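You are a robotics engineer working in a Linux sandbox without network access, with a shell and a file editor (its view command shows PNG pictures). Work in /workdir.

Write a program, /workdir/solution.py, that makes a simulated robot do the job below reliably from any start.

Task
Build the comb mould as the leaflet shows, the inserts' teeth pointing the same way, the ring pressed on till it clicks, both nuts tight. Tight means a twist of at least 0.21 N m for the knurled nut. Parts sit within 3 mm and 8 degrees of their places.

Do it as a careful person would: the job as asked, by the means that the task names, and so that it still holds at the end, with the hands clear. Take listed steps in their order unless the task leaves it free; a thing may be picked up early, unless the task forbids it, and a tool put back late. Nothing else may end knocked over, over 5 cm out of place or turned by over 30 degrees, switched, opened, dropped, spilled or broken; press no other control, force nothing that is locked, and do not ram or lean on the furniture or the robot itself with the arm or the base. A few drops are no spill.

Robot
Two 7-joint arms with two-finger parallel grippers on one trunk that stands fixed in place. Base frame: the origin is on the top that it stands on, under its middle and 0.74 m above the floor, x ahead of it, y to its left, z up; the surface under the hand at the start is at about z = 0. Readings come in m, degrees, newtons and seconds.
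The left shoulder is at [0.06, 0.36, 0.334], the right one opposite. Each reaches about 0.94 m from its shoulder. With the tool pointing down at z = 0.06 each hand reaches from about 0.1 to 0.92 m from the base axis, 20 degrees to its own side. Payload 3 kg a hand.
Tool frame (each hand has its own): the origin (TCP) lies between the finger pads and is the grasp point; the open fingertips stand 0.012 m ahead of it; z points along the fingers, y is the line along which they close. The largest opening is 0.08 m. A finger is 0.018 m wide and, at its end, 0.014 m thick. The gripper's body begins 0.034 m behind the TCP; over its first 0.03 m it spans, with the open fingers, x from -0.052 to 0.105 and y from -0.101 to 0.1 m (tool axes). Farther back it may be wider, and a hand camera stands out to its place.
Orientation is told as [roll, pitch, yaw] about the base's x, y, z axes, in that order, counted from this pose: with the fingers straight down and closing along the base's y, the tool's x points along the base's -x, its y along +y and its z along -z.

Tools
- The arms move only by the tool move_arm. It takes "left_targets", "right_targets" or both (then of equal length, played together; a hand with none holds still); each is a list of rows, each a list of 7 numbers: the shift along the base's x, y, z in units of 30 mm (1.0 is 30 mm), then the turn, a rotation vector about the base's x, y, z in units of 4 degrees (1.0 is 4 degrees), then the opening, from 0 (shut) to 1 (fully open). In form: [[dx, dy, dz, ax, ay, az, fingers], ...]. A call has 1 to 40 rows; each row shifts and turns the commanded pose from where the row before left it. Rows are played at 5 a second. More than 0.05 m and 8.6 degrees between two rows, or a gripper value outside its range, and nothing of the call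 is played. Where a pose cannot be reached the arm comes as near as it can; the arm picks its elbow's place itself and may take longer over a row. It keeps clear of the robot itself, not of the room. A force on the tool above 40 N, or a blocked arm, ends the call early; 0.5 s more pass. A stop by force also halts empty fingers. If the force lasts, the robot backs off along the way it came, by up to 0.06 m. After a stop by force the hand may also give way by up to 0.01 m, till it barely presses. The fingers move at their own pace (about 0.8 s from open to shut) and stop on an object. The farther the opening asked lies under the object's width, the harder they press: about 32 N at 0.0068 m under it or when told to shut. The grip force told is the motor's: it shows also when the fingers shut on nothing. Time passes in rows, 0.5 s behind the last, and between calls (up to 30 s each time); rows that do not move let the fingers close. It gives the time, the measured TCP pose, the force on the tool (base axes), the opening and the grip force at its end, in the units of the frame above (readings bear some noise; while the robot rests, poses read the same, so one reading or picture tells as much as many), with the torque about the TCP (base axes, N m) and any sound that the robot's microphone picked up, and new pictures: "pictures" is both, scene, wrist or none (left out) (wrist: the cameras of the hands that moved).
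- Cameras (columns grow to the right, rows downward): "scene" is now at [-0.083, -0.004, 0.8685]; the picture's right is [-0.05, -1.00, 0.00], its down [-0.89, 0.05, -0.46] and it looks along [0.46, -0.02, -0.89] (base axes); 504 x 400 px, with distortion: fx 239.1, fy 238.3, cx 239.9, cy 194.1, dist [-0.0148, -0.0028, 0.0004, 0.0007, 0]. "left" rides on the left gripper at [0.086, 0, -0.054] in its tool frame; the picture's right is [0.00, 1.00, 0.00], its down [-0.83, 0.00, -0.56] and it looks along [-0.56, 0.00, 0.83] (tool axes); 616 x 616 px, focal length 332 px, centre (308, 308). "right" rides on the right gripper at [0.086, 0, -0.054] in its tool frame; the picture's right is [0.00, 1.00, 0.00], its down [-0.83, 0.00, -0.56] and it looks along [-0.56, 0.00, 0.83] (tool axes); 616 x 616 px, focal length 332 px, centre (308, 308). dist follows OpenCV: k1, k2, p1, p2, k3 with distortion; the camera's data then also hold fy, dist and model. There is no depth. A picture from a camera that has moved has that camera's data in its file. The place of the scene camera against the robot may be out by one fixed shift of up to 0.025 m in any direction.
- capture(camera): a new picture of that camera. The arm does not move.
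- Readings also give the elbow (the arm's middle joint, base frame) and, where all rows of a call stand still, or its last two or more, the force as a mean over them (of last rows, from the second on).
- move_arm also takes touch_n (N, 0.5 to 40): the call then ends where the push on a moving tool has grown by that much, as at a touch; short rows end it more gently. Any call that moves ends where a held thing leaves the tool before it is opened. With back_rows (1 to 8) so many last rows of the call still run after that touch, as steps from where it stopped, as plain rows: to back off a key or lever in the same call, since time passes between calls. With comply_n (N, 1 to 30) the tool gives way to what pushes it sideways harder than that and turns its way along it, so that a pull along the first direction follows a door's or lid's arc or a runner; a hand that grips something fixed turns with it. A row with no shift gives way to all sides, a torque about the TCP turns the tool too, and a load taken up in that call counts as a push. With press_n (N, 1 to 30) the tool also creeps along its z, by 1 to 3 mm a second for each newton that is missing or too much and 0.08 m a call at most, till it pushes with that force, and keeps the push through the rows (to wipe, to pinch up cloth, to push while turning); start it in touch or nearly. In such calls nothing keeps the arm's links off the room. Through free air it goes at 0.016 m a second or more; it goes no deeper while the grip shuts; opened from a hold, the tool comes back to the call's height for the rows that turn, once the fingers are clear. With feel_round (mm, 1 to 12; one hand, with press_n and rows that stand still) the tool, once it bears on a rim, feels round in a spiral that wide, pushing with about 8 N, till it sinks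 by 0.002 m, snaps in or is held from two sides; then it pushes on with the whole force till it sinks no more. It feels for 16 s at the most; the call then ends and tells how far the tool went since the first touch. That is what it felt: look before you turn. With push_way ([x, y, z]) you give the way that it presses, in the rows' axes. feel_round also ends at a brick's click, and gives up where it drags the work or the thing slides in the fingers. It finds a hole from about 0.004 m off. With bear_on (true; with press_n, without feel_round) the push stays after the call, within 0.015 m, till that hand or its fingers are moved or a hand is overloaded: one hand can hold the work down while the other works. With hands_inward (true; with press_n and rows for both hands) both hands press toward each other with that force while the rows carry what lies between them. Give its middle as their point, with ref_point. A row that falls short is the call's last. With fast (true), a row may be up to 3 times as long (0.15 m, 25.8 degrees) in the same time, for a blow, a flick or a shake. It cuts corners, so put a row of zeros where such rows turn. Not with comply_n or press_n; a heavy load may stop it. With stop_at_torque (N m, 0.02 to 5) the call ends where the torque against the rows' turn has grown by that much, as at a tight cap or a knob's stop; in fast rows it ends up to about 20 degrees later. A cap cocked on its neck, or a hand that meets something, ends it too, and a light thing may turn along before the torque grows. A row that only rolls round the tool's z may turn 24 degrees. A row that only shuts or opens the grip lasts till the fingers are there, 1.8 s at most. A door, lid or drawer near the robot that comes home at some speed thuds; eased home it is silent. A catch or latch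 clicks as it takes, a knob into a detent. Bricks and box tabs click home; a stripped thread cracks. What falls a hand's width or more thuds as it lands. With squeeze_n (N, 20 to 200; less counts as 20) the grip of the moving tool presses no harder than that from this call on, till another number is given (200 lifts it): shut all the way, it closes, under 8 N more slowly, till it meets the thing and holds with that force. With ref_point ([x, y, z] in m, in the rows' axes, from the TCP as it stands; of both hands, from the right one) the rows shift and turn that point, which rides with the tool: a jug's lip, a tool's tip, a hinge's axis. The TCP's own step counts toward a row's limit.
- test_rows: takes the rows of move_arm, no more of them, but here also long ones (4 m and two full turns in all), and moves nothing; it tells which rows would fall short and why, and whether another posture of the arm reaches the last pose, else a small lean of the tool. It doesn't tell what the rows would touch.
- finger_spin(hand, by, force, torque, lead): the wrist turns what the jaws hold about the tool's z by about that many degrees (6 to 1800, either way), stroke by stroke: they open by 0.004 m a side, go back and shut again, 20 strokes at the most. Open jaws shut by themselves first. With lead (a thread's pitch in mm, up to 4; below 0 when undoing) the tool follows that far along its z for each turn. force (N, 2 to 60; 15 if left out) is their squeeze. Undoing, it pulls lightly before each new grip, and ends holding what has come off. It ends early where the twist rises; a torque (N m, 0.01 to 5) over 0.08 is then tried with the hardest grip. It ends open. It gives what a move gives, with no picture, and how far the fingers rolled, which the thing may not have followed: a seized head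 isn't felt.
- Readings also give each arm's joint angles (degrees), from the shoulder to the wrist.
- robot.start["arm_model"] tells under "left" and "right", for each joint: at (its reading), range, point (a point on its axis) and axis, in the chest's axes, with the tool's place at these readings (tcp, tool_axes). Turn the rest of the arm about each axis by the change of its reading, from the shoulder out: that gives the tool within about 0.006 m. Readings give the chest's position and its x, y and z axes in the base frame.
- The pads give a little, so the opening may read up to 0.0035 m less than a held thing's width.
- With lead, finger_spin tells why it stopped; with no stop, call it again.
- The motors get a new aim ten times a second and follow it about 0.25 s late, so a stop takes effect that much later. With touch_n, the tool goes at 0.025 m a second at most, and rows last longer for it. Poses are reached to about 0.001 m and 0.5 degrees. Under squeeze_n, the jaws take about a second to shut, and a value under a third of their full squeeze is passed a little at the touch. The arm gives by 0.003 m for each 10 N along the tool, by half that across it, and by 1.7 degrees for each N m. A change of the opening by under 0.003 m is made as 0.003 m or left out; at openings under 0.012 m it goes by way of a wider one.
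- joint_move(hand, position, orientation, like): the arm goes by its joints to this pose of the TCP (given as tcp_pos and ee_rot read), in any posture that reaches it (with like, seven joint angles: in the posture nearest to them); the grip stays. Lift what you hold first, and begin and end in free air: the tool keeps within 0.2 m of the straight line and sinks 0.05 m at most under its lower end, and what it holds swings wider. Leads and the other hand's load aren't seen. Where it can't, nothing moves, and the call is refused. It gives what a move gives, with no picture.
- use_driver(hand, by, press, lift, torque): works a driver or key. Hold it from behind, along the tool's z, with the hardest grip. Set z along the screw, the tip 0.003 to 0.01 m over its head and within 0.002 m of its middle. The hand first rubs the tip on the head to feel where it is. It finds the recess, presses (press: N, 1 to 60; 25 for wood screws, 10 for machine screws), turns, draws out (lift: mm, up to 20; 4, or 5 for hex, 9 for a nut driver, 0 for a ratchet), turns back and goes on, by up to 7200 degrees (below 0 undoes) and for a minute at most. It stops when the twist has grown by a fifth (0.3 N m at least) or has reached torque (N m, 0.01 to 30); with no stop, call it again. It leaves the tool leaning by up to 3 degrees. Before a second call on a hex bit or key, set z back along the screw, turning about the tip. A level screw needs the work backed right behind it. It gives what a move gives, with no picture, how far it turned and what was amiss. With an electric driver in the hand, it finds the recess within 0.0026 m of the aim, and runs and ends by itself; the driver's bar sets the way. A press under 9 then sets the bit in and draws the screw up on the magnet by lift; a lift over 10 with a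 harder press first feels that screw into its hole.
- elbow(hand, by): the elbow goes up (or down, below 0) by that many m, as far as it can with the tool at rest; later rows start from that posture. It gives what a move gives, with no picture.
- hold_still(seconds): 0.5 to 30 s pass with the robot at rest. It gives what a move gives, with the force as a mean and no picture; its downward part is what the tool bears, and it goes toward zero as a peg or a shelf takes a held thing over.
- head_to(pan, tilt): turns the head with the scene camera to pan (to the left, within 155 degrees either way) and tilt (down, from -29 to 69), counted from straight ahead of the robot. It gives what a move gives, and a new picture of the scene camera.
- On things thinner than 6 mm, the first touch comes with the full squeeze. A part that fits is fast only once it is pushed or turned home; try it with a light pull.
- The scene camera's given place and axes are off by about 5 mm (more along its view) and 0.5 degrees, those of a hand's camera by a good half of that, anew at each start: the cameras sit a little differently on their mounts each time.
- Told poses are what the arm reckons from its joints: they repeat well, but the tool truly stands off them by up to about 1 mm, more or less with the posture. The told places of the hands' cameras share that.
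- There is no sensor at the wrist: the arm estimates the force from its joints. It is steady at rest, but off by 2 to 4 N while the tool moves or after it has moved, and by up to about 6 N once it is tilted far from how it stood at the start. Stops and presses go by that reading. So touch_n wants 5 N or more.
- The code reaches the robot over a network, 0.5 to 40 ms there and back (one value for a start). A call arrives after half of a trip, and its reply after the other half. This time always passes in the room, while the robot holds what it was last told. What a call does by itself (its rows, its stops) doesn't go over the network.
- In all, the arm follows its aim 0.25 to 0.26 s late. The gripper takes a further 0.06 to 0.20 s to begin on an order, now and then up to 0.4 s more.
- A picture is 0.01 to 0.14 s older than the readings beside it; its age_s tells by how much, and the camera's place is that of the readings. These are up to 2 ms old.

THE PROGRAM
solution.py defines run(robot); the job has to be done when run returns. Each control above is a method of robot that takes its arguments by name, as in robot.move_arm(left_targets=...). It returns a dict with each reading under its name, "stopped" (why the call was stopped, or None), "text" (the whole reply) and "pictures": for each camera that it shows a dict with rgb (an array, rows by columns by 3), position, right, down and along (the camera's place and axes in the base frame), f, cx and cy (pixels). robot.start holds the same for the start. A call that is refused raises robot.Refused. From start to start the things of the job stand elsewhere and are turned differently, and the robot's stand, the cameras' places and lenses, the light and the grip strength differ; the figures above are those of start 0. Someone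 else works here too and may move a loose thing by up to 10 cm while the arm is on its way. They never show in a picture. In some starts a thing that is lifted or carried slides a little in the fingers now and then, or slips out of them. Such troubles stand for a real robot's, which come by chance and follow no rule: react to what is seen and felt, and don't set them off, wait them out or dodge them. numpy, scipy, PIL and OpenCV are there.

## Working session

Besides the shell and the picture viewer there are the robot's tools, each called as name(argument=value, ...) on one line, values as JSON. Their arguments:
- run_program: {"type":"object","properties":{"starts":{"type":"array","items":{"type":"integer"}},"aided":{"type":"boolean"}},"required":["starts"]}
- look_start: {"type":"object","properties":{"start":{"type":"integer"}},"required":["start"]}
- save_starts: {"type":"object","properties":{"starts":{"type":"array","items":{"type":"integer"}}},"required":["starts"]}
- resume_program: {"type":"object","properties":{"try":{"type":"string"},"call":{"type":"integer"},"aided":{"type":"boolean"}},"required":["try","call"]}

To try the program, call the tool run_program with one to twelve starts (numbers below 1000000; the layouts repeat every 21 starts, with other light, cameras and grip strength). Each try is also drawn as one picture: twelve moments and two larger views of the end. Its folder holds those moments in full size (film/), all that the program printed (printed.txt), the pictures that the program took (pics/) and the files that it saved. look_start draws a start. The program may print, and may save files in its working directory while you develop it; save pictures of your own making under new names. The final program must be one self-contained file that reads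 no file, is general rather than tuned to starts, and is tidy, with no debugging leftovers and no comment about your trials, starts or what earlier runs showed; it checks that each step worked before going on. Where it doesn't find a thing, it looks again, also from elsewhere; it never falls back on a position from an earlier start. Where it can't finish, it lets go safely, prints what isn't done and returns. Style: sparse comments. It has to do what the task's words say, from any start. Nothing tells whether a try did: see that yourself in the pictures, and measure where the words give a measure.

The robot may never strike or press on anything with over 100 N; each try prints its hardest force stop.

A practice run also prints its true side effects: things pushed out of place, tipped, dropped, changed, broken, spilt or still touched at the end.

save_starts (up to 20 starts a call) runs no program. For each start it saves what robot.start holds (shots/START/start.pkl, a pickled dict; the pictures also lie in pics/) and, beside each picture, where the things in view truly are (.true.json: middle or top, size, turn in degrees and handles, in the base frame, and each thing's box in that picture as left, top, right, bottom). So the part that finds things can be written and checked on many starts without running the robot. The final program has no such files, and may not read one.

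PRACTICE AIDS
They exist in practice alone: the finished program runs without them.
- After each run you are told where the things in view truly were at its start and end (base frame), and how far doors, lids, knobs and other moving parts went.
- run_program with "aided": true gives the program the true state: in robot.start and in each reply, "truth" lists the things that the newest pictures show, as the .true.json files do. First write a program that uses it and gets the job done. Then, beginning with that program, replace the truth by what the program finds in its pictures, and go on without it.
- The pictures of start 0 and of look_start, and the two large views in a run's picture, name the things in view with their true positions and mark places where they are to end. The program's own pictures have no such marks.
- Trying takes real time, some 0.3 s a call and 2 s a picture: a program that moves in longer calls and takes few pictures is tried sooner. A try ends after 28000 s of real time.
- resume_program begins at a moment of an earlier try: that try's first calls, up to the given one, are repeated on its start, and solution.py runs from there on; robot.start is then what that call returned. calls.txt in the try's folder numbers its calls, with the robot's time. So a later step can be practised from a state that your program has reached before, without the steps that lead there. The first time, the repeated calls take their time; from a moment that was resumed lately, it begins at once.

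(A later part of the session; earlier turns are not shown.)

```bash
cd /workdir && cat src/f_cell.py
```

```text
# ---------------------------------------------------------------- moving

PARTS = ["base", "ejector", "cavity", "brass", "copper", "top", "sprue", "ring"] + 2 * ["spacer", "spring", "bush", "nut"]
HOVER, OVER_STUDS, FINGER_GAP, LET_GO = 0.045, 0.117, 0.012, 0.006


class Trouble(Exception):
    """Something went wrong that a fresh look and a new attempt may put right."""


class Refusal(Trouble):
    """The robot would not take a call."""


class Arm:
    """One arm: tool is its measured pose, aim the commanded one, grip its load's pose in the tool frame."""

    def __init__(self, cell, name):
        self.cell, self.name, start = cell, name, cell.robot.start
        chest = shift(*start["chest position"])
        chest[:3, :3] = np.transpose(start["chest axes"])
        self.chain = Chain(start["arm_model"][name], chest)
        self.eye, self.bias, self.fingers, self.parked = Eye(), np.eye(4), 0.08, False
        self.load = self.grasp = self.grip = None
        self.read(start)
        self.aim = self.tool
        self.mount = inv(self.tool) @ View(start["pictures"][name], self.eye).told

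    def read(self, reply):
        self.tool = shift(*reply[f"{self.name}_tcp_pos"])
        self.tool[:3, :3] = Rotation.from_euler("xyz", reply[f"{self.name}_ee_rot"], degrees=True).as_matrix()
        self.tool = self.tool @ DOWN @ self.bias
        self.q = np.radians(reply[f"{self.name}_joint angles"])
        self.opening = reply[f"{self.name}_opening"]
        self.force = np.array(reply[f"{self.name}_force"])

    def call(self, control, aim=None, **arguments):
        reply = self.cell.call(control, **arguments)
        arrived = aim is not None and not reply["stopped"] and np.abs(aim - self.tool)[:3, 3].max() < 0.008
        self.aim = aim if arrived else self.tool
        if self.load:
            thing = self.load
            thing.pose = self.tool @ self.grip
            if "left the tool" in (reply["stopped"] or "") or self.opening < self.grasp.width - 0.005:
                self.load = None
                note("SLIP at", thing.pose[:3, 3] * 1e3, "in base", (inv(self.cell.base.pose) @ thing.pose)[:3, 3] * 1e3, reply["time_s"])
                self.cell.lose(thing, "slipped out")
        return reply

    def boxes(self):
        held = [(self.grip @ shift(*b[:3]), b[3:]) for b in self.load.shape.boxes] if self.load else []
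        return hand_boxes(max(self.opening, self.fingers)) + held

    def rows(self, rows, aim=None, **how):
        targets = [[*map(float, row), self.fingers / 0.08] for row in rows]
        return self.call("move_arm", aim, **{f"{self.name}_targets": targets}, **how)

    def move(self, goal, pace=0.012, **how):
        """A straight line to the goal in rows of at most pace; tells whether it ran to its end."""
        step, swing = goal[:3, 3] - self.aim[:3, 3], np.degrees(rotvec_of(goal @ inv(self.aim)))
        count = min(int(max(np.linalg.norm(step) / pace, np.linalg.norm(swing) / 4)) + 1, 40)
        self.parked = False
        return not self.rows([np.r_[step / 0.03, swing / 4] / count] * count, goal, **how)["stopped"]

    def go(self, goal):
        if not self.move(goal):
            raise Trouble(f"the {self.name} arm was stopped")

    def rise(self, free=HOVER):
        """Goes straight up till the hand and its load are above whatever they are among."""
        if self.q[0] > self.chain.high[0] + 0.1 or self.q[0] < self.chain.low[0] - 0.1:
            self.swing(self.chain.solve(self.tool[None], self.q)[0][0])
        tips = self.tool @ shift(z=0.015)
        lowest = min(self.load.bottom(), tips[2, 3]) if self.load else tips[2, 3]
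        if self.cell.over_mould(self.load.pose if self.load else tips, 0.03):
            free = max(free, OVER_STUDS)
        if lowest < free - 0.004:
            self.go(up(self.aim, free - lowest))

    def set_fingers(self, opening):
        if opening != self.fingers:
            self.fingers = opening
            self.rows(np.zeros((3, 6)), self.aim)

    def let_go(self):
        self.load = None
        self.set_fingers(min(self.grasp.width + LET_GO, 0.08))

    def swing(self, q, splits=3):
        """Moves by the joints, in shorter swings if the robot finds no way for a long one."""
        pose = self.chain.tool(q)[0]
        angles = Rotation.from_matrix((pose @ DOWN)[:3, :3]).as_euler("xyz", degrees=True)
        self.parked = False
        try:
            reply = self.call("joint_move", pose @ self.bias, hand=self.name, position=pose[:3, 3].tolist(),
                              orientation=angles.tolist(), like=np.degrees(q).tolist())
        except Refusal:
            note("refused", splits, np.degrees(self.q), np.degrees(q))
            if not splits:
                raise
            self.swing((self.q + q) / 2, splits - 1)
            self.swing(q, splits - 1)
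        else:
            if reply["stopped"]:
                raise Refusal(reply["stopped"])

    def travel(self, q):
        way = self.cell.space(self).route(self.q, q, self.boxes(), 0.015, low=bool(self.load))
        try:
            if way is None:
                raise Refusal(f"no free way for the {self.name} arm")
            for posture in way:
                self.swing(posture)
        except Refusal:
            self.chain.shun([q, self.q] if way else q)
            raise

    def park(self):
        if self.parked:
            return
        postures = np.radians([(swing, -lean, 0, 115, 0, 65 + lean, swing)
                               for lean in (40, 55) for swing in (0, -15, 15, -30, 30)])
        postures = np.clip(postures, self.chain.low, self.chain.high)
        room = self.cell.space(self).room(postures, self.boxes())
        self.travel(postures[np.minimum(room, 0.04).argmax()])
        self.parked = True

    def look(self):
        self.call("hold_still", self.aim, seconds=0.5)
        picture = self.cell.robot.capture(camera=self.name)["pictures"][self.name]
        view = View(picture, self.eye, self.mount, self.opening)
        if self.load:
            self.load.pose = view.tool @ self.grip
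            view.blind += self.load.blocks()
        return view


class Cell:
    """The robot and what it knows of the bench."""

    def __init__(self, robot):
        self.robot, self.things = robot, []
        self.tape = self.leaflet = self.base = None
        self.arms = [Arm(self, name) for name in HANDS]
        self.surveyed, self.clicks, self.rng = False, 0, np.random.default_rng(0)

    def call(self, control, **arguments):
        try:
            reply = getattr(self.robot, control)(**arguments)
        except self.robot.Refused as refusal:
            raise Refusal(f"{control} was refused: {refusal}") from refusal
        for arm in self.arms:
            arm.read(reply)
        self.clicks += any(sound in str(reply.get("heard")) for sound in ("snap", "click"))
        return reply

    def other(self, arm):
        return self.arms[1 - self.arms.index(arm)]

    def space(self, arm, but=(), other_parked=False):
        other = self.other(arm)
        cloud = [POST, other.chain.beads(PARK if other_parked else other.q), thing_beads(self.leaflet)]
        cloud += [thing_beads(t) for t in self.things if t is not arm.load and t not in but]
        solids = [planes @ inv(self.tape.pose) for planes in WALLS] + [EASEL @ inv(self.leaflet.pose)]
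        return Space(arm.chain, solids, np.vstack(cloud), 0.0 if self.surveyed else 0.11)

    def scene_pictures(self):
        yield self.robot.start["pictures"]["scene"]
        for pan, tilt in ((0, 55), (20, 55), (-20, 55)):
            yield self.call("head_to", pan=pan, tilt=tilt)["pictures"]["scene"]

    def find_room(self, views):
        """Finds bench and leaflet with the scene camera and corrects them by the hands' views."""
        for picture in self.scene_pictures():
            scene = View(picture, Eye())
            match, self.leaflet, bench = find_leaflet(scene, find_bench(scene))
            if match > 0.4:
                break
        else:
            raise Trouble("the bench and the leaflet can't be found")
        self.tape = Thing("tape", bench, tape_shape())
        search(views, self.tape, 0.04, 2, [self.leaflet])
        self.leaflet.pose = self.tape.pose @ inv(bench) @ self.leaflet.pose
        search(views, self.leaflet, 0.03, 3)
        fit(views, [self.tape, self.leaflet], [self.leaflet])
        for arm in self.arms:
            arm.chain.fence(JAMB @ inv(self.tape.pose))

    def viewpoints(self, spots, height, sides=3):
        """For each arm, postures from which the spots are seen from several sides."""
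        low, high = spots.min(0) - height, spots.max(0) + height
        places = grid(span(low[0], high[0], height / 3), span(low[1], high[1], height / 3), np.arange(0, 360, 60))
        poses = placed(shift(z=height), places) @ DOWN
        cameras = poses @ self.arms[0].mount
        rays = (spots - cameras[:, None, :3, 3]) @ poses[:, :3, :3]
        slope = rays[..., :2] / rays[..., 2:]
        cover = (np.abs(slope[..., 0] + 0.36) < 0.44) & (np.abs(slope[..., 1]) < 0.62)
        away = cameras[:, None, :2, 3] - spots[:, :2]
        side = (np.arctan2(away[..., 1], away[..., 0]) / np.pi * 2 % 4).astype(int) % 4
        options = []
        for arm in self.arms:
            reach = np.linalg.norm(poses[:, :2, 3] - arm.chain.shoulder[:2], axis=1)
            own_side = poses[:, 1, 3] * np.sign(arm.chain.shoulder[1]) > -0.12
            ks = np.flatnonzero(cover.any(1) & own_side & (poses[:, 0, 3] > 0.16) & (reach > 0.3) & (reach < 0.8))
            q, valid = arm.chain.solve(poses[ks])
            space = self.space(arm, other_parked=True)
            options += [(k, arm, space, posture, 1 - 0.3 * reach[k]) for k, posture in zip(ks[valid], q[valid])]
        ks, ease = np.array([o[0] for o in options], int), np.array([o[4] for o in options])
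        worth, index, plan = np.ones((len(spots), 4)), np.arange(len(spots)), {arm: [] for arm in self.arms}
        while len(ks):
            gain = (cover[ks] * worth[index, side[ks]]).sum(1) * ease
            k, arm, space, posture, _ = options[gain.argmax()]
            if gain.max() < 0.3 ** (sides - 1) * min(len(spots), 30):
                break
            ease[gain.argmax()] = 0
            if space.room(posture, hand_boxes(0.08))[0] > 0.035:
                plan[arm].append(posture)
                worth[cover[k]] *= 0.3
                worth[index[cover[k]], side[k, cover[k]]] *= 0.3
        return plan

    def tour(self, spots, height, sides=3):
        views = []
        for arm, postures in self.viewpoints(spots, height, sides).items():
            if postures:
                self.other(arm).park()
                arm.set_fingers(0.0 if arm.load else 0.08)
            while postures:
                nearest = np.argmin([np.abs((q - arm.q) * (1, 1, 1, 1, 1, 1, 0.4)).max() for q in postures])
                try:
                    arm.travel(postures.pop(nearest))
                    views.append(arm.look())
                except Trouble as trouble:
                    print("a view is left out:", trouble)
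        return views

    def bench_spots(self):
        spots = apply(flat(self.tape.pose), grid(span(-0.55, 0.55, 0.04), span(-0.38, 0.34, 0.04), [0.0]))
        reach = np.min([np.linalg.norm(spots[:, :2] - arm.chain.shoulder[:2], axis=1) for arm in self.arms], 0)
        free = self.space(self.arms[0]).from_solids(spots[:, None]) > 0.01
        return spots[free & (spots[:, 0] > 0.02) & (reach > 0.11) & (reach < 0.93)]

    def obstacles(self):
        """The things that are known to stand somewhere."""
        return [t for t in self.things if not (t.lost or t.seated and self.base.lost)
                and all(t is not arm.load for arm in self.arms)] + [self.leaflet]

    def face_base(self):
        """The base looks the same from both sides; its -y, where the teeth will point, is to face the robot."""
        if self.base.pose[:2, 1] @ self.base.pose[:2, 3] < 0:
            self.base.pose = self.base.pose @ turn(z=180)

    def survey(self):
        """Looks the bench over, calibrates the hand cameras and finds the parts."""
        first = [View(self.robot.start["pictures"][arm.name], arm.eye, arm.mount) for arm in self.arms]
        for view in first:
            view.eye.sight([view])
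        self.find_room(first)
        spots = self.bench_spots()
        views = first + self.tour(spots, 0.24)
        eyes = [arm.eye for arm in self.arms]
        for eye in eyes:
            eye.sight([v for v in views if v.eye is eye])
        fit(views, [self.tape, self.leaflet], [self.leaflet], eyes=eyes)
        self.things = recognise(views, [*PARTS, "stand"], spots, [self.leaflet])
        for thing in self.things:
            thing.pose = flat(thing.pose)
        fit(views, self.things + [self.tape], self.obstacles(), eyes=eyes)
        for arm in self.arms:
            arm.bias = shift(*finger_offset([v for v in views if v.eye is arm.eye]))
            arm.mount, arm.tool, arm.aim = inv(arm.bias) @ arm.mount, arm.tool @ arm.bias, arm.aim @ arm.bias
        for kind in PARTS:
            if len(self.things_of(kind)) < PARTS.count(kind):
                self.things.append(Thing(kind, shift(x=-9.0)))
                self.things[-1].lost = True
        self.base = self.things_of("base")[0]
        self.base.seated = self.surveyed = True
        self.face_base()
        return True

    def over_mould(self, pose, margin=0.0):
        return self.base and (np.abs((inv(self.base.pose) @ pose)[:2, 3]) < self.base.shape.size[:2] / 2 + margin).all()

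    def things_of(self, kind):
        return [thing for thing in self.things if thing.kind == kind]

    def lose(self, thing, how):
        thing.lost, thing.staged = True, False
        raise Trouble(f"the {thing.kind} {how}")

    def mould_spots(self):
        """Places on top of the plates and blocks of the mould."""
        tops = [thing.blocks()[0] for thing in self.things if thing.seated and not thing.shape.round]
        return np.vstack([apply(T, grid(span(-x, x, 0.04), span(-y, y, 0.04), [z])) for T, (x, y, z) in tops])

    def place_base(self, pose):
        change = pose @ inv(self.base.pose)
        for thing in self.things:
            if thing.seated:
                thing.pose = change @ thing.pose

    def take_stock(self, views, spots):
        """Checks the loose things among the spots, and finds the lost ones that the views show there."""
        for thing in self.obstacles()[:-1]:
            near = best_views(views, thing, self.obstacles())
            if not thing.seated and len(near) > 1 and np.linalg.norm(spots - thing.pose[:3, 3], axis=1).min() < 0.03:
                thing.lost = confirm(near, copy.copy(thing), self.obstacles(), reaches=(3, 2, 1.5)) < 0.8 * FOUND
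        lost = [thing for thing in self.things if thing.lost]
        for found in recognise(views, [thing.kind for thing in lost], spots, self.obstacles(), fallen=True):
            thing = min((t for t in lost if t.lost and t.kind == found.kind), key=lambda t: gap(t.pose, found.pose))
            if thing is self.base:
                self.place_base(min(spun([flat(found.pose)], 180), key=lambda p: -p[:2, 0] @ thing.pose[:2, 0]))
            else:
                thing.pose, thing.stance = found.pose, found.stance
            thing.lost = False

    def look_for(self, thing, more_spots):
        """Looks for a lost thing around its last place, then farther and farther from it."""
        for arm in self.arms:
            arm.rise(0.1)
        thing.pose = up(thing.pose, -thing.bottom())
        spots = self.bench_spots()
        if not self.base.lost:
            spots = np.vstack([spots, self.mould_spots(), more_spots])
        for reach, height in ((0.14, 0.2), (0.3, 0.22), (np.inf, self.rng.uniform(0.18, 0.28))):
            near = spots[np.linalg.norm(spots[:, :2] - thing.pose[:2, 3], axis=1) < reach]
            views = self.tour(near, height) if len(near) else []
            if views:
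                self.take_stock(views, near)
            if not thing.lost:
                return
        raise Trouble(f"the {thing.kind} can't be found")
```

```bash
cd /workdir && cat src/g_plan.py src/h_work.py
```

```text
# ---------------------------------------------------------------- choosing grasps

# How high over a part's foot the fingertips take it, in mm.
TIPS = {"spacer": 17, "ejector": 4, "spring": 11, "cavity": 3, "brass": 8.5, "copper": 8.5, "bush": 3,
        "top": 4, "sprue": 12.5, "ring": 3, "nut": 5}
LEANS = (0, 15, -15, 25, -25, 35, -33, 45, 52)

# The tool's pose in the part's frame when shut, how far to the side of that the open hand comes down,
# and the stance in which the part is set down again.
Grasp = namedtuple("Grasp", "arm tool width side cost stance", defaults=[UPRIGHT])


def lowest(boxes, tools):
    return np.min([apply(tools @ T, CORNERS * half)[..., 2].min(-1) for T, half in boxes], 0)


def leaning(tilt):
    """The tool leaning about the line along which it closes, with its lowest corner at z = 0."""
    tool = turn(y=tilt) @ DOWN
    return up(tool, -lowest(hand_boxes(0.0)[:1], tool))


def hand_fits(thing, tools, width, stance):
    """With which of the tool poses, given in the part's frame, is the hand clear of the part and of the bench?"""
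    body = apply(inv(thing.pose), thing_beads(thing)[:, :3])
    clear = np.min([box_distance(tools @ T, half, body).min(1) for T, half in hand_boxes(width + FINGER_GAP)], 0)
    return (clear > 2 * MM) & (lowest(hand_boxes(width + LET_GO), stance @ tools) > 1.5 * MM)


def with_sides(arms, grasp):
    return [grasp._replace(arm=arm, side=side * MM, cost=grasp.cost + abs(side) / 5)
            for arm in arms for side in (0, 9, -9)]


def grasps_for(arms, thing, fetching):
    """Grasps for an upright part; for fetching they may lean and lie off its middle."""
    size, tips, grasps = thing.extent, TIPS[thing.kind] * MM, []
    yaws, tilts, offsets = (0, 180), (0,), (0, 0.12, -0.12) if thing.kind == "ejector" else (0,)
    if fetching:
        tips = np.clip(size[2] - 11 * MM, 2 * MM, tips)
        yaws, tilts, offsets = (0, 90, 180, 270), LEANS, (0, 0.12, -0.12, 0.24, -0.24)
    elif thing.kind == "spacer":
        yaws, tilts, offsets = (90, 270), (0, 28), (0, 0.24)
    if thing.spins:
        yaws, offsets = (0,), (0, 0.006 / size[0]) if fetching else (0,)
    for yaw, tilt, offset in itertools.product(yaws, tilts, offsets):
        length, width = size[:2] if yaw % 180 == 0 else size[1::-1]
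        tool = turn(z=yaw) @ shift(offset * length, 0, tips) @ leaning(tilt)
        if width < 0.06 and hand_fits(thing, tool[None], width, UPRIGHT)[0]:
            cost = abs(tilt) / (40 if tilt > 0 else 25) + abs(offset) * length / (0.003 if thing.spins else 0.03)
            grasp = Grasp(None, tool, width, 0.0, cost)
            grasps += with_sides(arms, grasp) if fetching else [grasp._replace(arm=arm) for arm in arms]
    return grasps


def pad_share(thing, tools):
    """How much of a firm hold the pads get on the part from each of the tool poses, up to 1."""
    middle, half = np.split(thing.shape.boxes[0], 2)
    if thing.shape.round:
        half = half * Z
    else:
        half = half * (np.abs(tools[0, :3, 1]) < 0.5)
    core = middle + grid(*[span(-h, h, MM) for h in half])
    x, _, z = np.moveaxis(apply(inv(tools), core), -1, 0)
    count = ((np.abs(x) < 8 * MM) & (z > -5 * MM) & (z < 11 * MM)).sum(1)
    return np.minimum(count / (9 if thing.shape.round else 120), 1)


def turning_grasps(arms, thing):
    """Grasps for a fallen part, each with a stance that is no farther from upright in which to set it down."""
    shape, now, grasps = thing.shape, tilt_of(thing.stance), []
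    for yaw, tilt in itertools.product((0,) if thing.spins else range(0, 360, 180 if shape.round else 90), LEANS):
        lying = turn(z=-yaw) @ thing.stance
        middle, half = np.split(shape.boxes[0], 2)
        (x, y, _), (length, width, _) = apply(lying, middle[None])[0], 2 * np.abs(lying[:3, :3]) @ half
        height = apply(lying, shape.hull())[:, 2].max()
        places = grid(x + span(-0.6, 0.6, max(1.5 * MM / length, 0.05)) * length, [y], span(2 * MM, height, height / 8))
        tools = np.array([inv(lying) @ shift(*place) @ leaning(tilt) for place in places])
        hold = pad_share(thing, tools)
        tools, hold = tools[hold > 0.4], hold[hold > 0.4]
        if width > 0.06 or not len(tools):
            continue
        cost = 3 * (1 - hold) + np.linalg.norm(tools[:, :3, 3] - middle, axis=1) / 0.03 + abs(tilt) / 50
        cost[~hand_fits(thing, tools, width, thing.stance)] = np.inf
        for then, axis in itertools.product({*shape.tilts, shape.righting}, (X, -X, Y, -Y)):
            stance = shape.resting(turn(*axis * (now - then)) @ lying)
            lean = tilt_of(stance @ tools[0] @ DOWN)
            if then < now + 1 and abs(tilt_of(stance) - then) < 1 and lean < max(LEANS) + 7:
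                total = np.where(hand_fits(thing, tools, width, stance), cost, np.inf)
                total += lean / 50 + (then / 8 if then in shape.tilts else 1.5)
                if total.min() < np.inf:
                    grasps += with_sides(arms, Grasp(None, tools[total.argmin()], width, 0.0, total.min(), stance))
    return grasps


def fetch_grasps(arms, thing):
    return grasps_for(arms, thing, True) if thing.upright else turning_grasps(arms, thing)


def pushes_for(arms, thing, heading):
    """Poses of the nearly shut hand just behind the part, for a push along the heading."""
    size, pushes = thing.extent, []
    length = size[0] if thing.spins or heading % 180 == 0 else size[1]
    for yaw, tilt in itertools.product(range(0, 360, 30), (0, 15, -15, 25, -25, 35, 45)):
        tool = up(turn(z=yaw) @ leaning(tilt), 3 * MM)
        corners = np.vstack([apply(tool @ T, CORNERS * half) for T, half in hand_boxes(FINGER_GAP)])
        corners = corners[corners[:, 2] < size[2] + 5 * MM]
        front = corners[:, 0].max()
        aside = corners[corners[:, 0] > front - MM, 1].mean()
        tool = inv(thing.stance) @ turn(z=heading) @ shift(-length / 2 - front - 3 * MM, -aside) @ tool
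        cost = abs(tilt) / 40 + (0 if yaw % 180 == 0 else 1 if yaw % 90 == 0 else 2)
        pushes += [Grasp(arm, tool, 0.0, 0.0, cost) for arm in arms if front < 0.03]
    return pushes


def opening_for(grasp):
    return min(grasp.width + FINGER_GAP + 2 * abs(grasp.side), 0.08)


def rise_at(cell, thing, pose):
    """How far above this place the part is free to travel."""
    return OVER_STUDS - thing.bottom(pose) if cell.over_mould(pose) else HOVER


class Visits:
    """What it costs to bring a hand down to each place with each grasp: guessed first, worked out on demand.

    With most_drop the part is set down, and may be let go that far above the place; without, it is picked up.
    The hand comes along the footing's normal; the sway is how far the shoulder must be free to turn.
    """

    def __init__(self, cell, thing, places, grasps, most_drop=None, footing=UPRIGHT, sway=0.0):
        self.picking, self.most_drop, self.grasps, self.footing = most_drop is None, most_drop or 0.0, grasps, footing
        self.rise = rise_at(cell, thing, places.reshape(-1, 4, 4)[0])
        self.spaces = {arm: cell.space(arm, but=[thing], other_parked=True) for arm in cell.arms}
        self.tools = places[..., None, :, :] @ np.array([g.tool @ shift(y=g.side * self.picking) for g in grasps])
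        shape = self.tools.shape[:-2]
        self.cost, self.drop, self.q = np.full(shape, np.inf), np.full(shape, np.nan), np.zeros((*shape, 2, 7))
        for arm in {g.arm for g in grasps}:
            own = np.broadcast_to([g.arm is arm for g in grasps], shape)
            above, high = arm.chain.solve(up(self.tools[own], self.rise, footing))
            below, low = arm.chain.solve(self.tools[own], above)
            self.q[own] = q = np.stack([above, below], 1)
            play = np.minimum(q - arm.chain.low, arm.chain.high - q).min(1)
            valid = high & low & (np.abs(above - below).max(1) < 1.2) & (play[:, 0] >= sway)
            swivel = np.maximum(np.abs(below[:, 2]) - 0.06, 0)
            cost = 1.0 + 0.03 / (np.abs(play).min(1) + 0.03) + 8 * arm.chain.shunned(above) + 12 * swivel
            self.cost[own] = np.where(valid, cost, np.inf)
        if self.picking:
            self.cost += [g.cost + 0.2 * g.arm.parked for g in grasps]

    def entry(self, index):
        """This table's entry for an index into tables that are broadcast together."""
        return tuple(k % n for k, n in zip(index[-self.cost.ndim:], self.cost.shape))

    def refine(self, k):
        """Puts the room around hand and arm into a guessed cost; tells whether that was still to do."""
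        if not np.isnan(self.drop[k]):
            return False
        grasp = self.grasps[k[-1]]
        space, boxes = self.spaces[grasp.arm], hand_boxes(opening_for(grasp) if self.picking else grasp.width + LET_GO)
        heights = np.r_[span(0, self.most_drop, 0.002), span(self.most_drop, self.rise, 0.012)]
        poses = np.array([up(self.tools[k], h, self.footing) for h in heights])
        pads = boxes[:2] + hand_boxes(grasp.width)[:2] * bool(grasp.side)
        room = np.minimum(space.hand_room(poses, pads, floor=False), space.hand_room(poses, boxes[2:]))
        room = np.minimum.accumulate((room * (lowest(pads, poses) > -MM))[::-1])[::-1]
        costs = np.where((room > 1.4 * MM) & (heights <= self.most_drop), 0.005 / np.maximum(room, MM) + heights / 0.006, np.inf)
        links = space.link_room(space.chain.frames(self.q[k])).min() if costs.min() < np.inf else 0.0
        self.cost[k] += costs.min() + 0.015 / links - 1.0 if links > 0.003 else np.inf
        self.drop[k] = heights[costs.argmin()]
        return True


def cheapest_way(*tables, extra=0.0):
    """The cost and the index of the cheapest combination of visits, or None."""
    while True:
        total = sum(table.cost for table in tables) + extra
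        best = np.unravel_index(total.argmin(), total.shape)
        if total[best] == np.inf:
            return None
        if not any(table.refine(table.entry(best)) for table in tables):
            return total[best], best


def free_spots(cell, thing, count=8):
    """Places on the bench, well apart, where the part can be set down; and what speaks against each."""
    spots = cell.bench_spots()
    space = cell.space(cell.arms[0], but=[thing], other_parked=True)
    cloud = np.vstack([space.cloud, cell.arms[0].chain.pedestal])
    cloud = cloud[cloud[:, 2] < 0.12]
    room = np.min(np.linalg.norm(spots[:, None, :2] - cloud[:, :2], axis=2) - cloud[:, 3], 1)
    room = np.minimum(room, space.from_solids(spots[:, None])) - np.linalg.norm(thing.shape.size) / 2
    inner = (np.abs(apply(inv(cell.tape.pose), spots)[:, :2]) < (0.42, 0.24)).all(1)
    way = sum(np.linalg.norm(spots - pose[:3, 3], axis=1) for pose in (thing.pose, cell.base.pose))
    awkward = np.linalg.norm(spots[:, :2] - (0.48, 0), axis=1)
    cost = np.where(inner & (room > 0.01), 0.04 / np.clip(room, 0.01, 0.08) + 2 * way + 4 * awkward, np.inf)
    chosen = []
    for k in np.argsort(cost)[:np.isfinite(cost).sum()]:
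        if len(chosen) < count and all(np.linalg.norm(spots[k] - spots[j]) > 0.09 for j in chosen):
            chosen.append(k)
    return [shift(*spots[k, :2]) for k in chosen], cost[chosen]


# ---------------------------------------------------------------- the steps of the leaflet

# In mm: the seat along its host and over the bench, the way from first contact down to it, the most it may slide alone.
Step = namedtuple("Step", "kind host x z lead drop")
STEPS = [
    Step("spacer", "base", -STUD, 16, 81, 18), Step("spacer", "base", STUD, 16, 81, 18),
    Step("ejector", "base", 0, 16, 9, 4),
    Step("spring", "ejector", -RETURN_PIN, 26, 29, 20), Step("spring", "ejector", RETURN_PIN, 26, 29, 20),
    Step("cavity", "base", 0, 48, 49, 0),
    Step("brass", "cavity", -25.2, 58, 6, 0), Step("copper", "cavity", 25.2, 58, 6, 0),
    Step("bush", "base", -STUD, 64, 33, 0), Step("bush", "base", STUD, 64, 33, 0),
    Step("top", "base", 0, 64, 33, 0),
    Step("sprue", "top", 0, 73, 11, 0),
    Step("ring", "sprue", 0, 84, 12, 0),
    Step("nut", "base", -STUD, 84, 13, 0), Step("nut", "base", STUD, 84, 13, 0),
]
DEAR = 12.0

# The part's pose as it is taken, its turn on its seat, and how far above the seat the hand lets go.
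Plan = namedtuple("Plan", "cost thing pose grasp yaw drop", defaults=[None, None])


def seat_of(cell, step):
    host = cell.things_of(step.host)[0]
    place = inv(cell.base.pose) @ host.pose
    yaw = 0.0 if host.spins else wrap(yaw_of(place), 180)
    return cell.base.pose @ planar(*place[:2, 3], yaw) @ shift(step.x * MM, 0, step.z * MM)


def like_poses(thing, pose):
    return spun([pose], 0, 15) if thing.spins else pose[None]


def seat_visits(cell, thing, step, grasps):
    seats = spun([seat_of(cell, step)], thing.shape.period, 15)
    return seats, Visits(cell, thing, seats, grasps, step.drop * MM, sway=0.2 * (step.kind == "nut"))


def direct_plan(cell, thing, step, held=None):
    """How to bring the part to its seat with one grasp: any good one, or the one it is held with."""
    if not thing.upright:
        return None
    grasps, poses = [held] if held else grasps_for(cell.arms, thing, False), like_poses(thing, thing.pose)
    seats, put = seat_visits(cell, thing, step, grasps)
    picks = [] if held else [Visits(cell, thing, poses[:, None], grasps, footing=thing.footing)]
    way = cheapest_way(put, *picks, extra=np.zeros((1, 1, 1)))
    if way is None:
        return None
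    cost, (p, s, g) = way
    return Plan(cost, thing, poses[p], grasps[g], yaw_of(inv(seats[0]) @ seats[s]), put.drop[s, g])


def fetch_plan(cell, thing):
    """How to get hold of the part at all, to set it down somewhere handier."""
    grasps, poses = fetch_grasps(cell.arms, thing), like_poses(thing, thing.pose)
    way = cheapest_way(Visits(cell, thing, poses, grasps, footing=thing.footing)) if grasps else None
    return way and Plan(way[0], thing, poses[way[1][0]], grasps[way[1][1]])


def resting_place(cell, thing, held, step):
    """Where to set the held part down so that the next grasp brings it to its seat, or nearer to upright."""
    spots, costs = free_spots(cell, thing)
    places = spun(spots, 0)[:, None] @ held.stance
    extra = np.repeat(costs, len(places) // len(spots))[:, None, None]
    put, rested = Visits(cell, thing, places, [held], 0.0), Thing(thing.kind, held.stance, stance=held.stance)
    grasps = grasps_for(cell.arms, rested, False) if rested.upright else []
    if tilt_of(held.stance) > thing.shape.righting + 1:
        grasps = turning_grasps(cell.arms, rested)
    grasps = sorted((g for g in grasps if not g.side), key=lambda g: g.cost)[:16]
    onward = [Visits(cell, thing, places, grasps)] if grasps else []
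    if rested.upright:
        onward.append(seat_visits(cell, thing, step, grasps)[1])
    way = cheapest_way(put, *onward, extra=extra) or cheapest_way(put, extra=extra)
    if way is None:
        raise Trouble(f"no free place for the {thing.kind}")
    return places[way[1][0], 0]


def shove_plan(cell, thing):
    """A push that brings a part which no grasp can reach to where one can: the hand's pose and the part's way."""
    start, options = thing.pose, []
    space = cell.space(cell.arms[0], but=[thing], other_parked=True)
    body = [(shift(*b[:3]), b[3:]) for b in thing.shape.boxes]
    for heading, length in itertools.product(range(0, 360, 30 if thing.spins else 90), (0.02, 0.035, 0.07)):
        way = flat(thing.footing @ turn(z=heading))[:3, 0] * length
        poses = np.array([shift(*part) @ start for part in span(way / 4, way, 0.01)])
        pushes = pushes_for(cell.arms, thing, heading)
        if space.hand_room(poses, body, floor=False).min() > 0.004:
            found = cheapest_way(*(Visits(cell, thing, pose, pushes, footing=thing.footing) for pose in (start, poses[-1])))
            thing.pose = poses[-1]
            fetch = found and fetch_plan(cell, thing)
            thing.pose = start
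            if fetch:
                options.append((found[0] + fetch.cost + 10 * length, pushes[found[1][0]], way))
    if not options:
        raise Trouble(f"no hand can get at the {thing.kind}")
    return min(options, key=lambda option: option[0])[1:]
```

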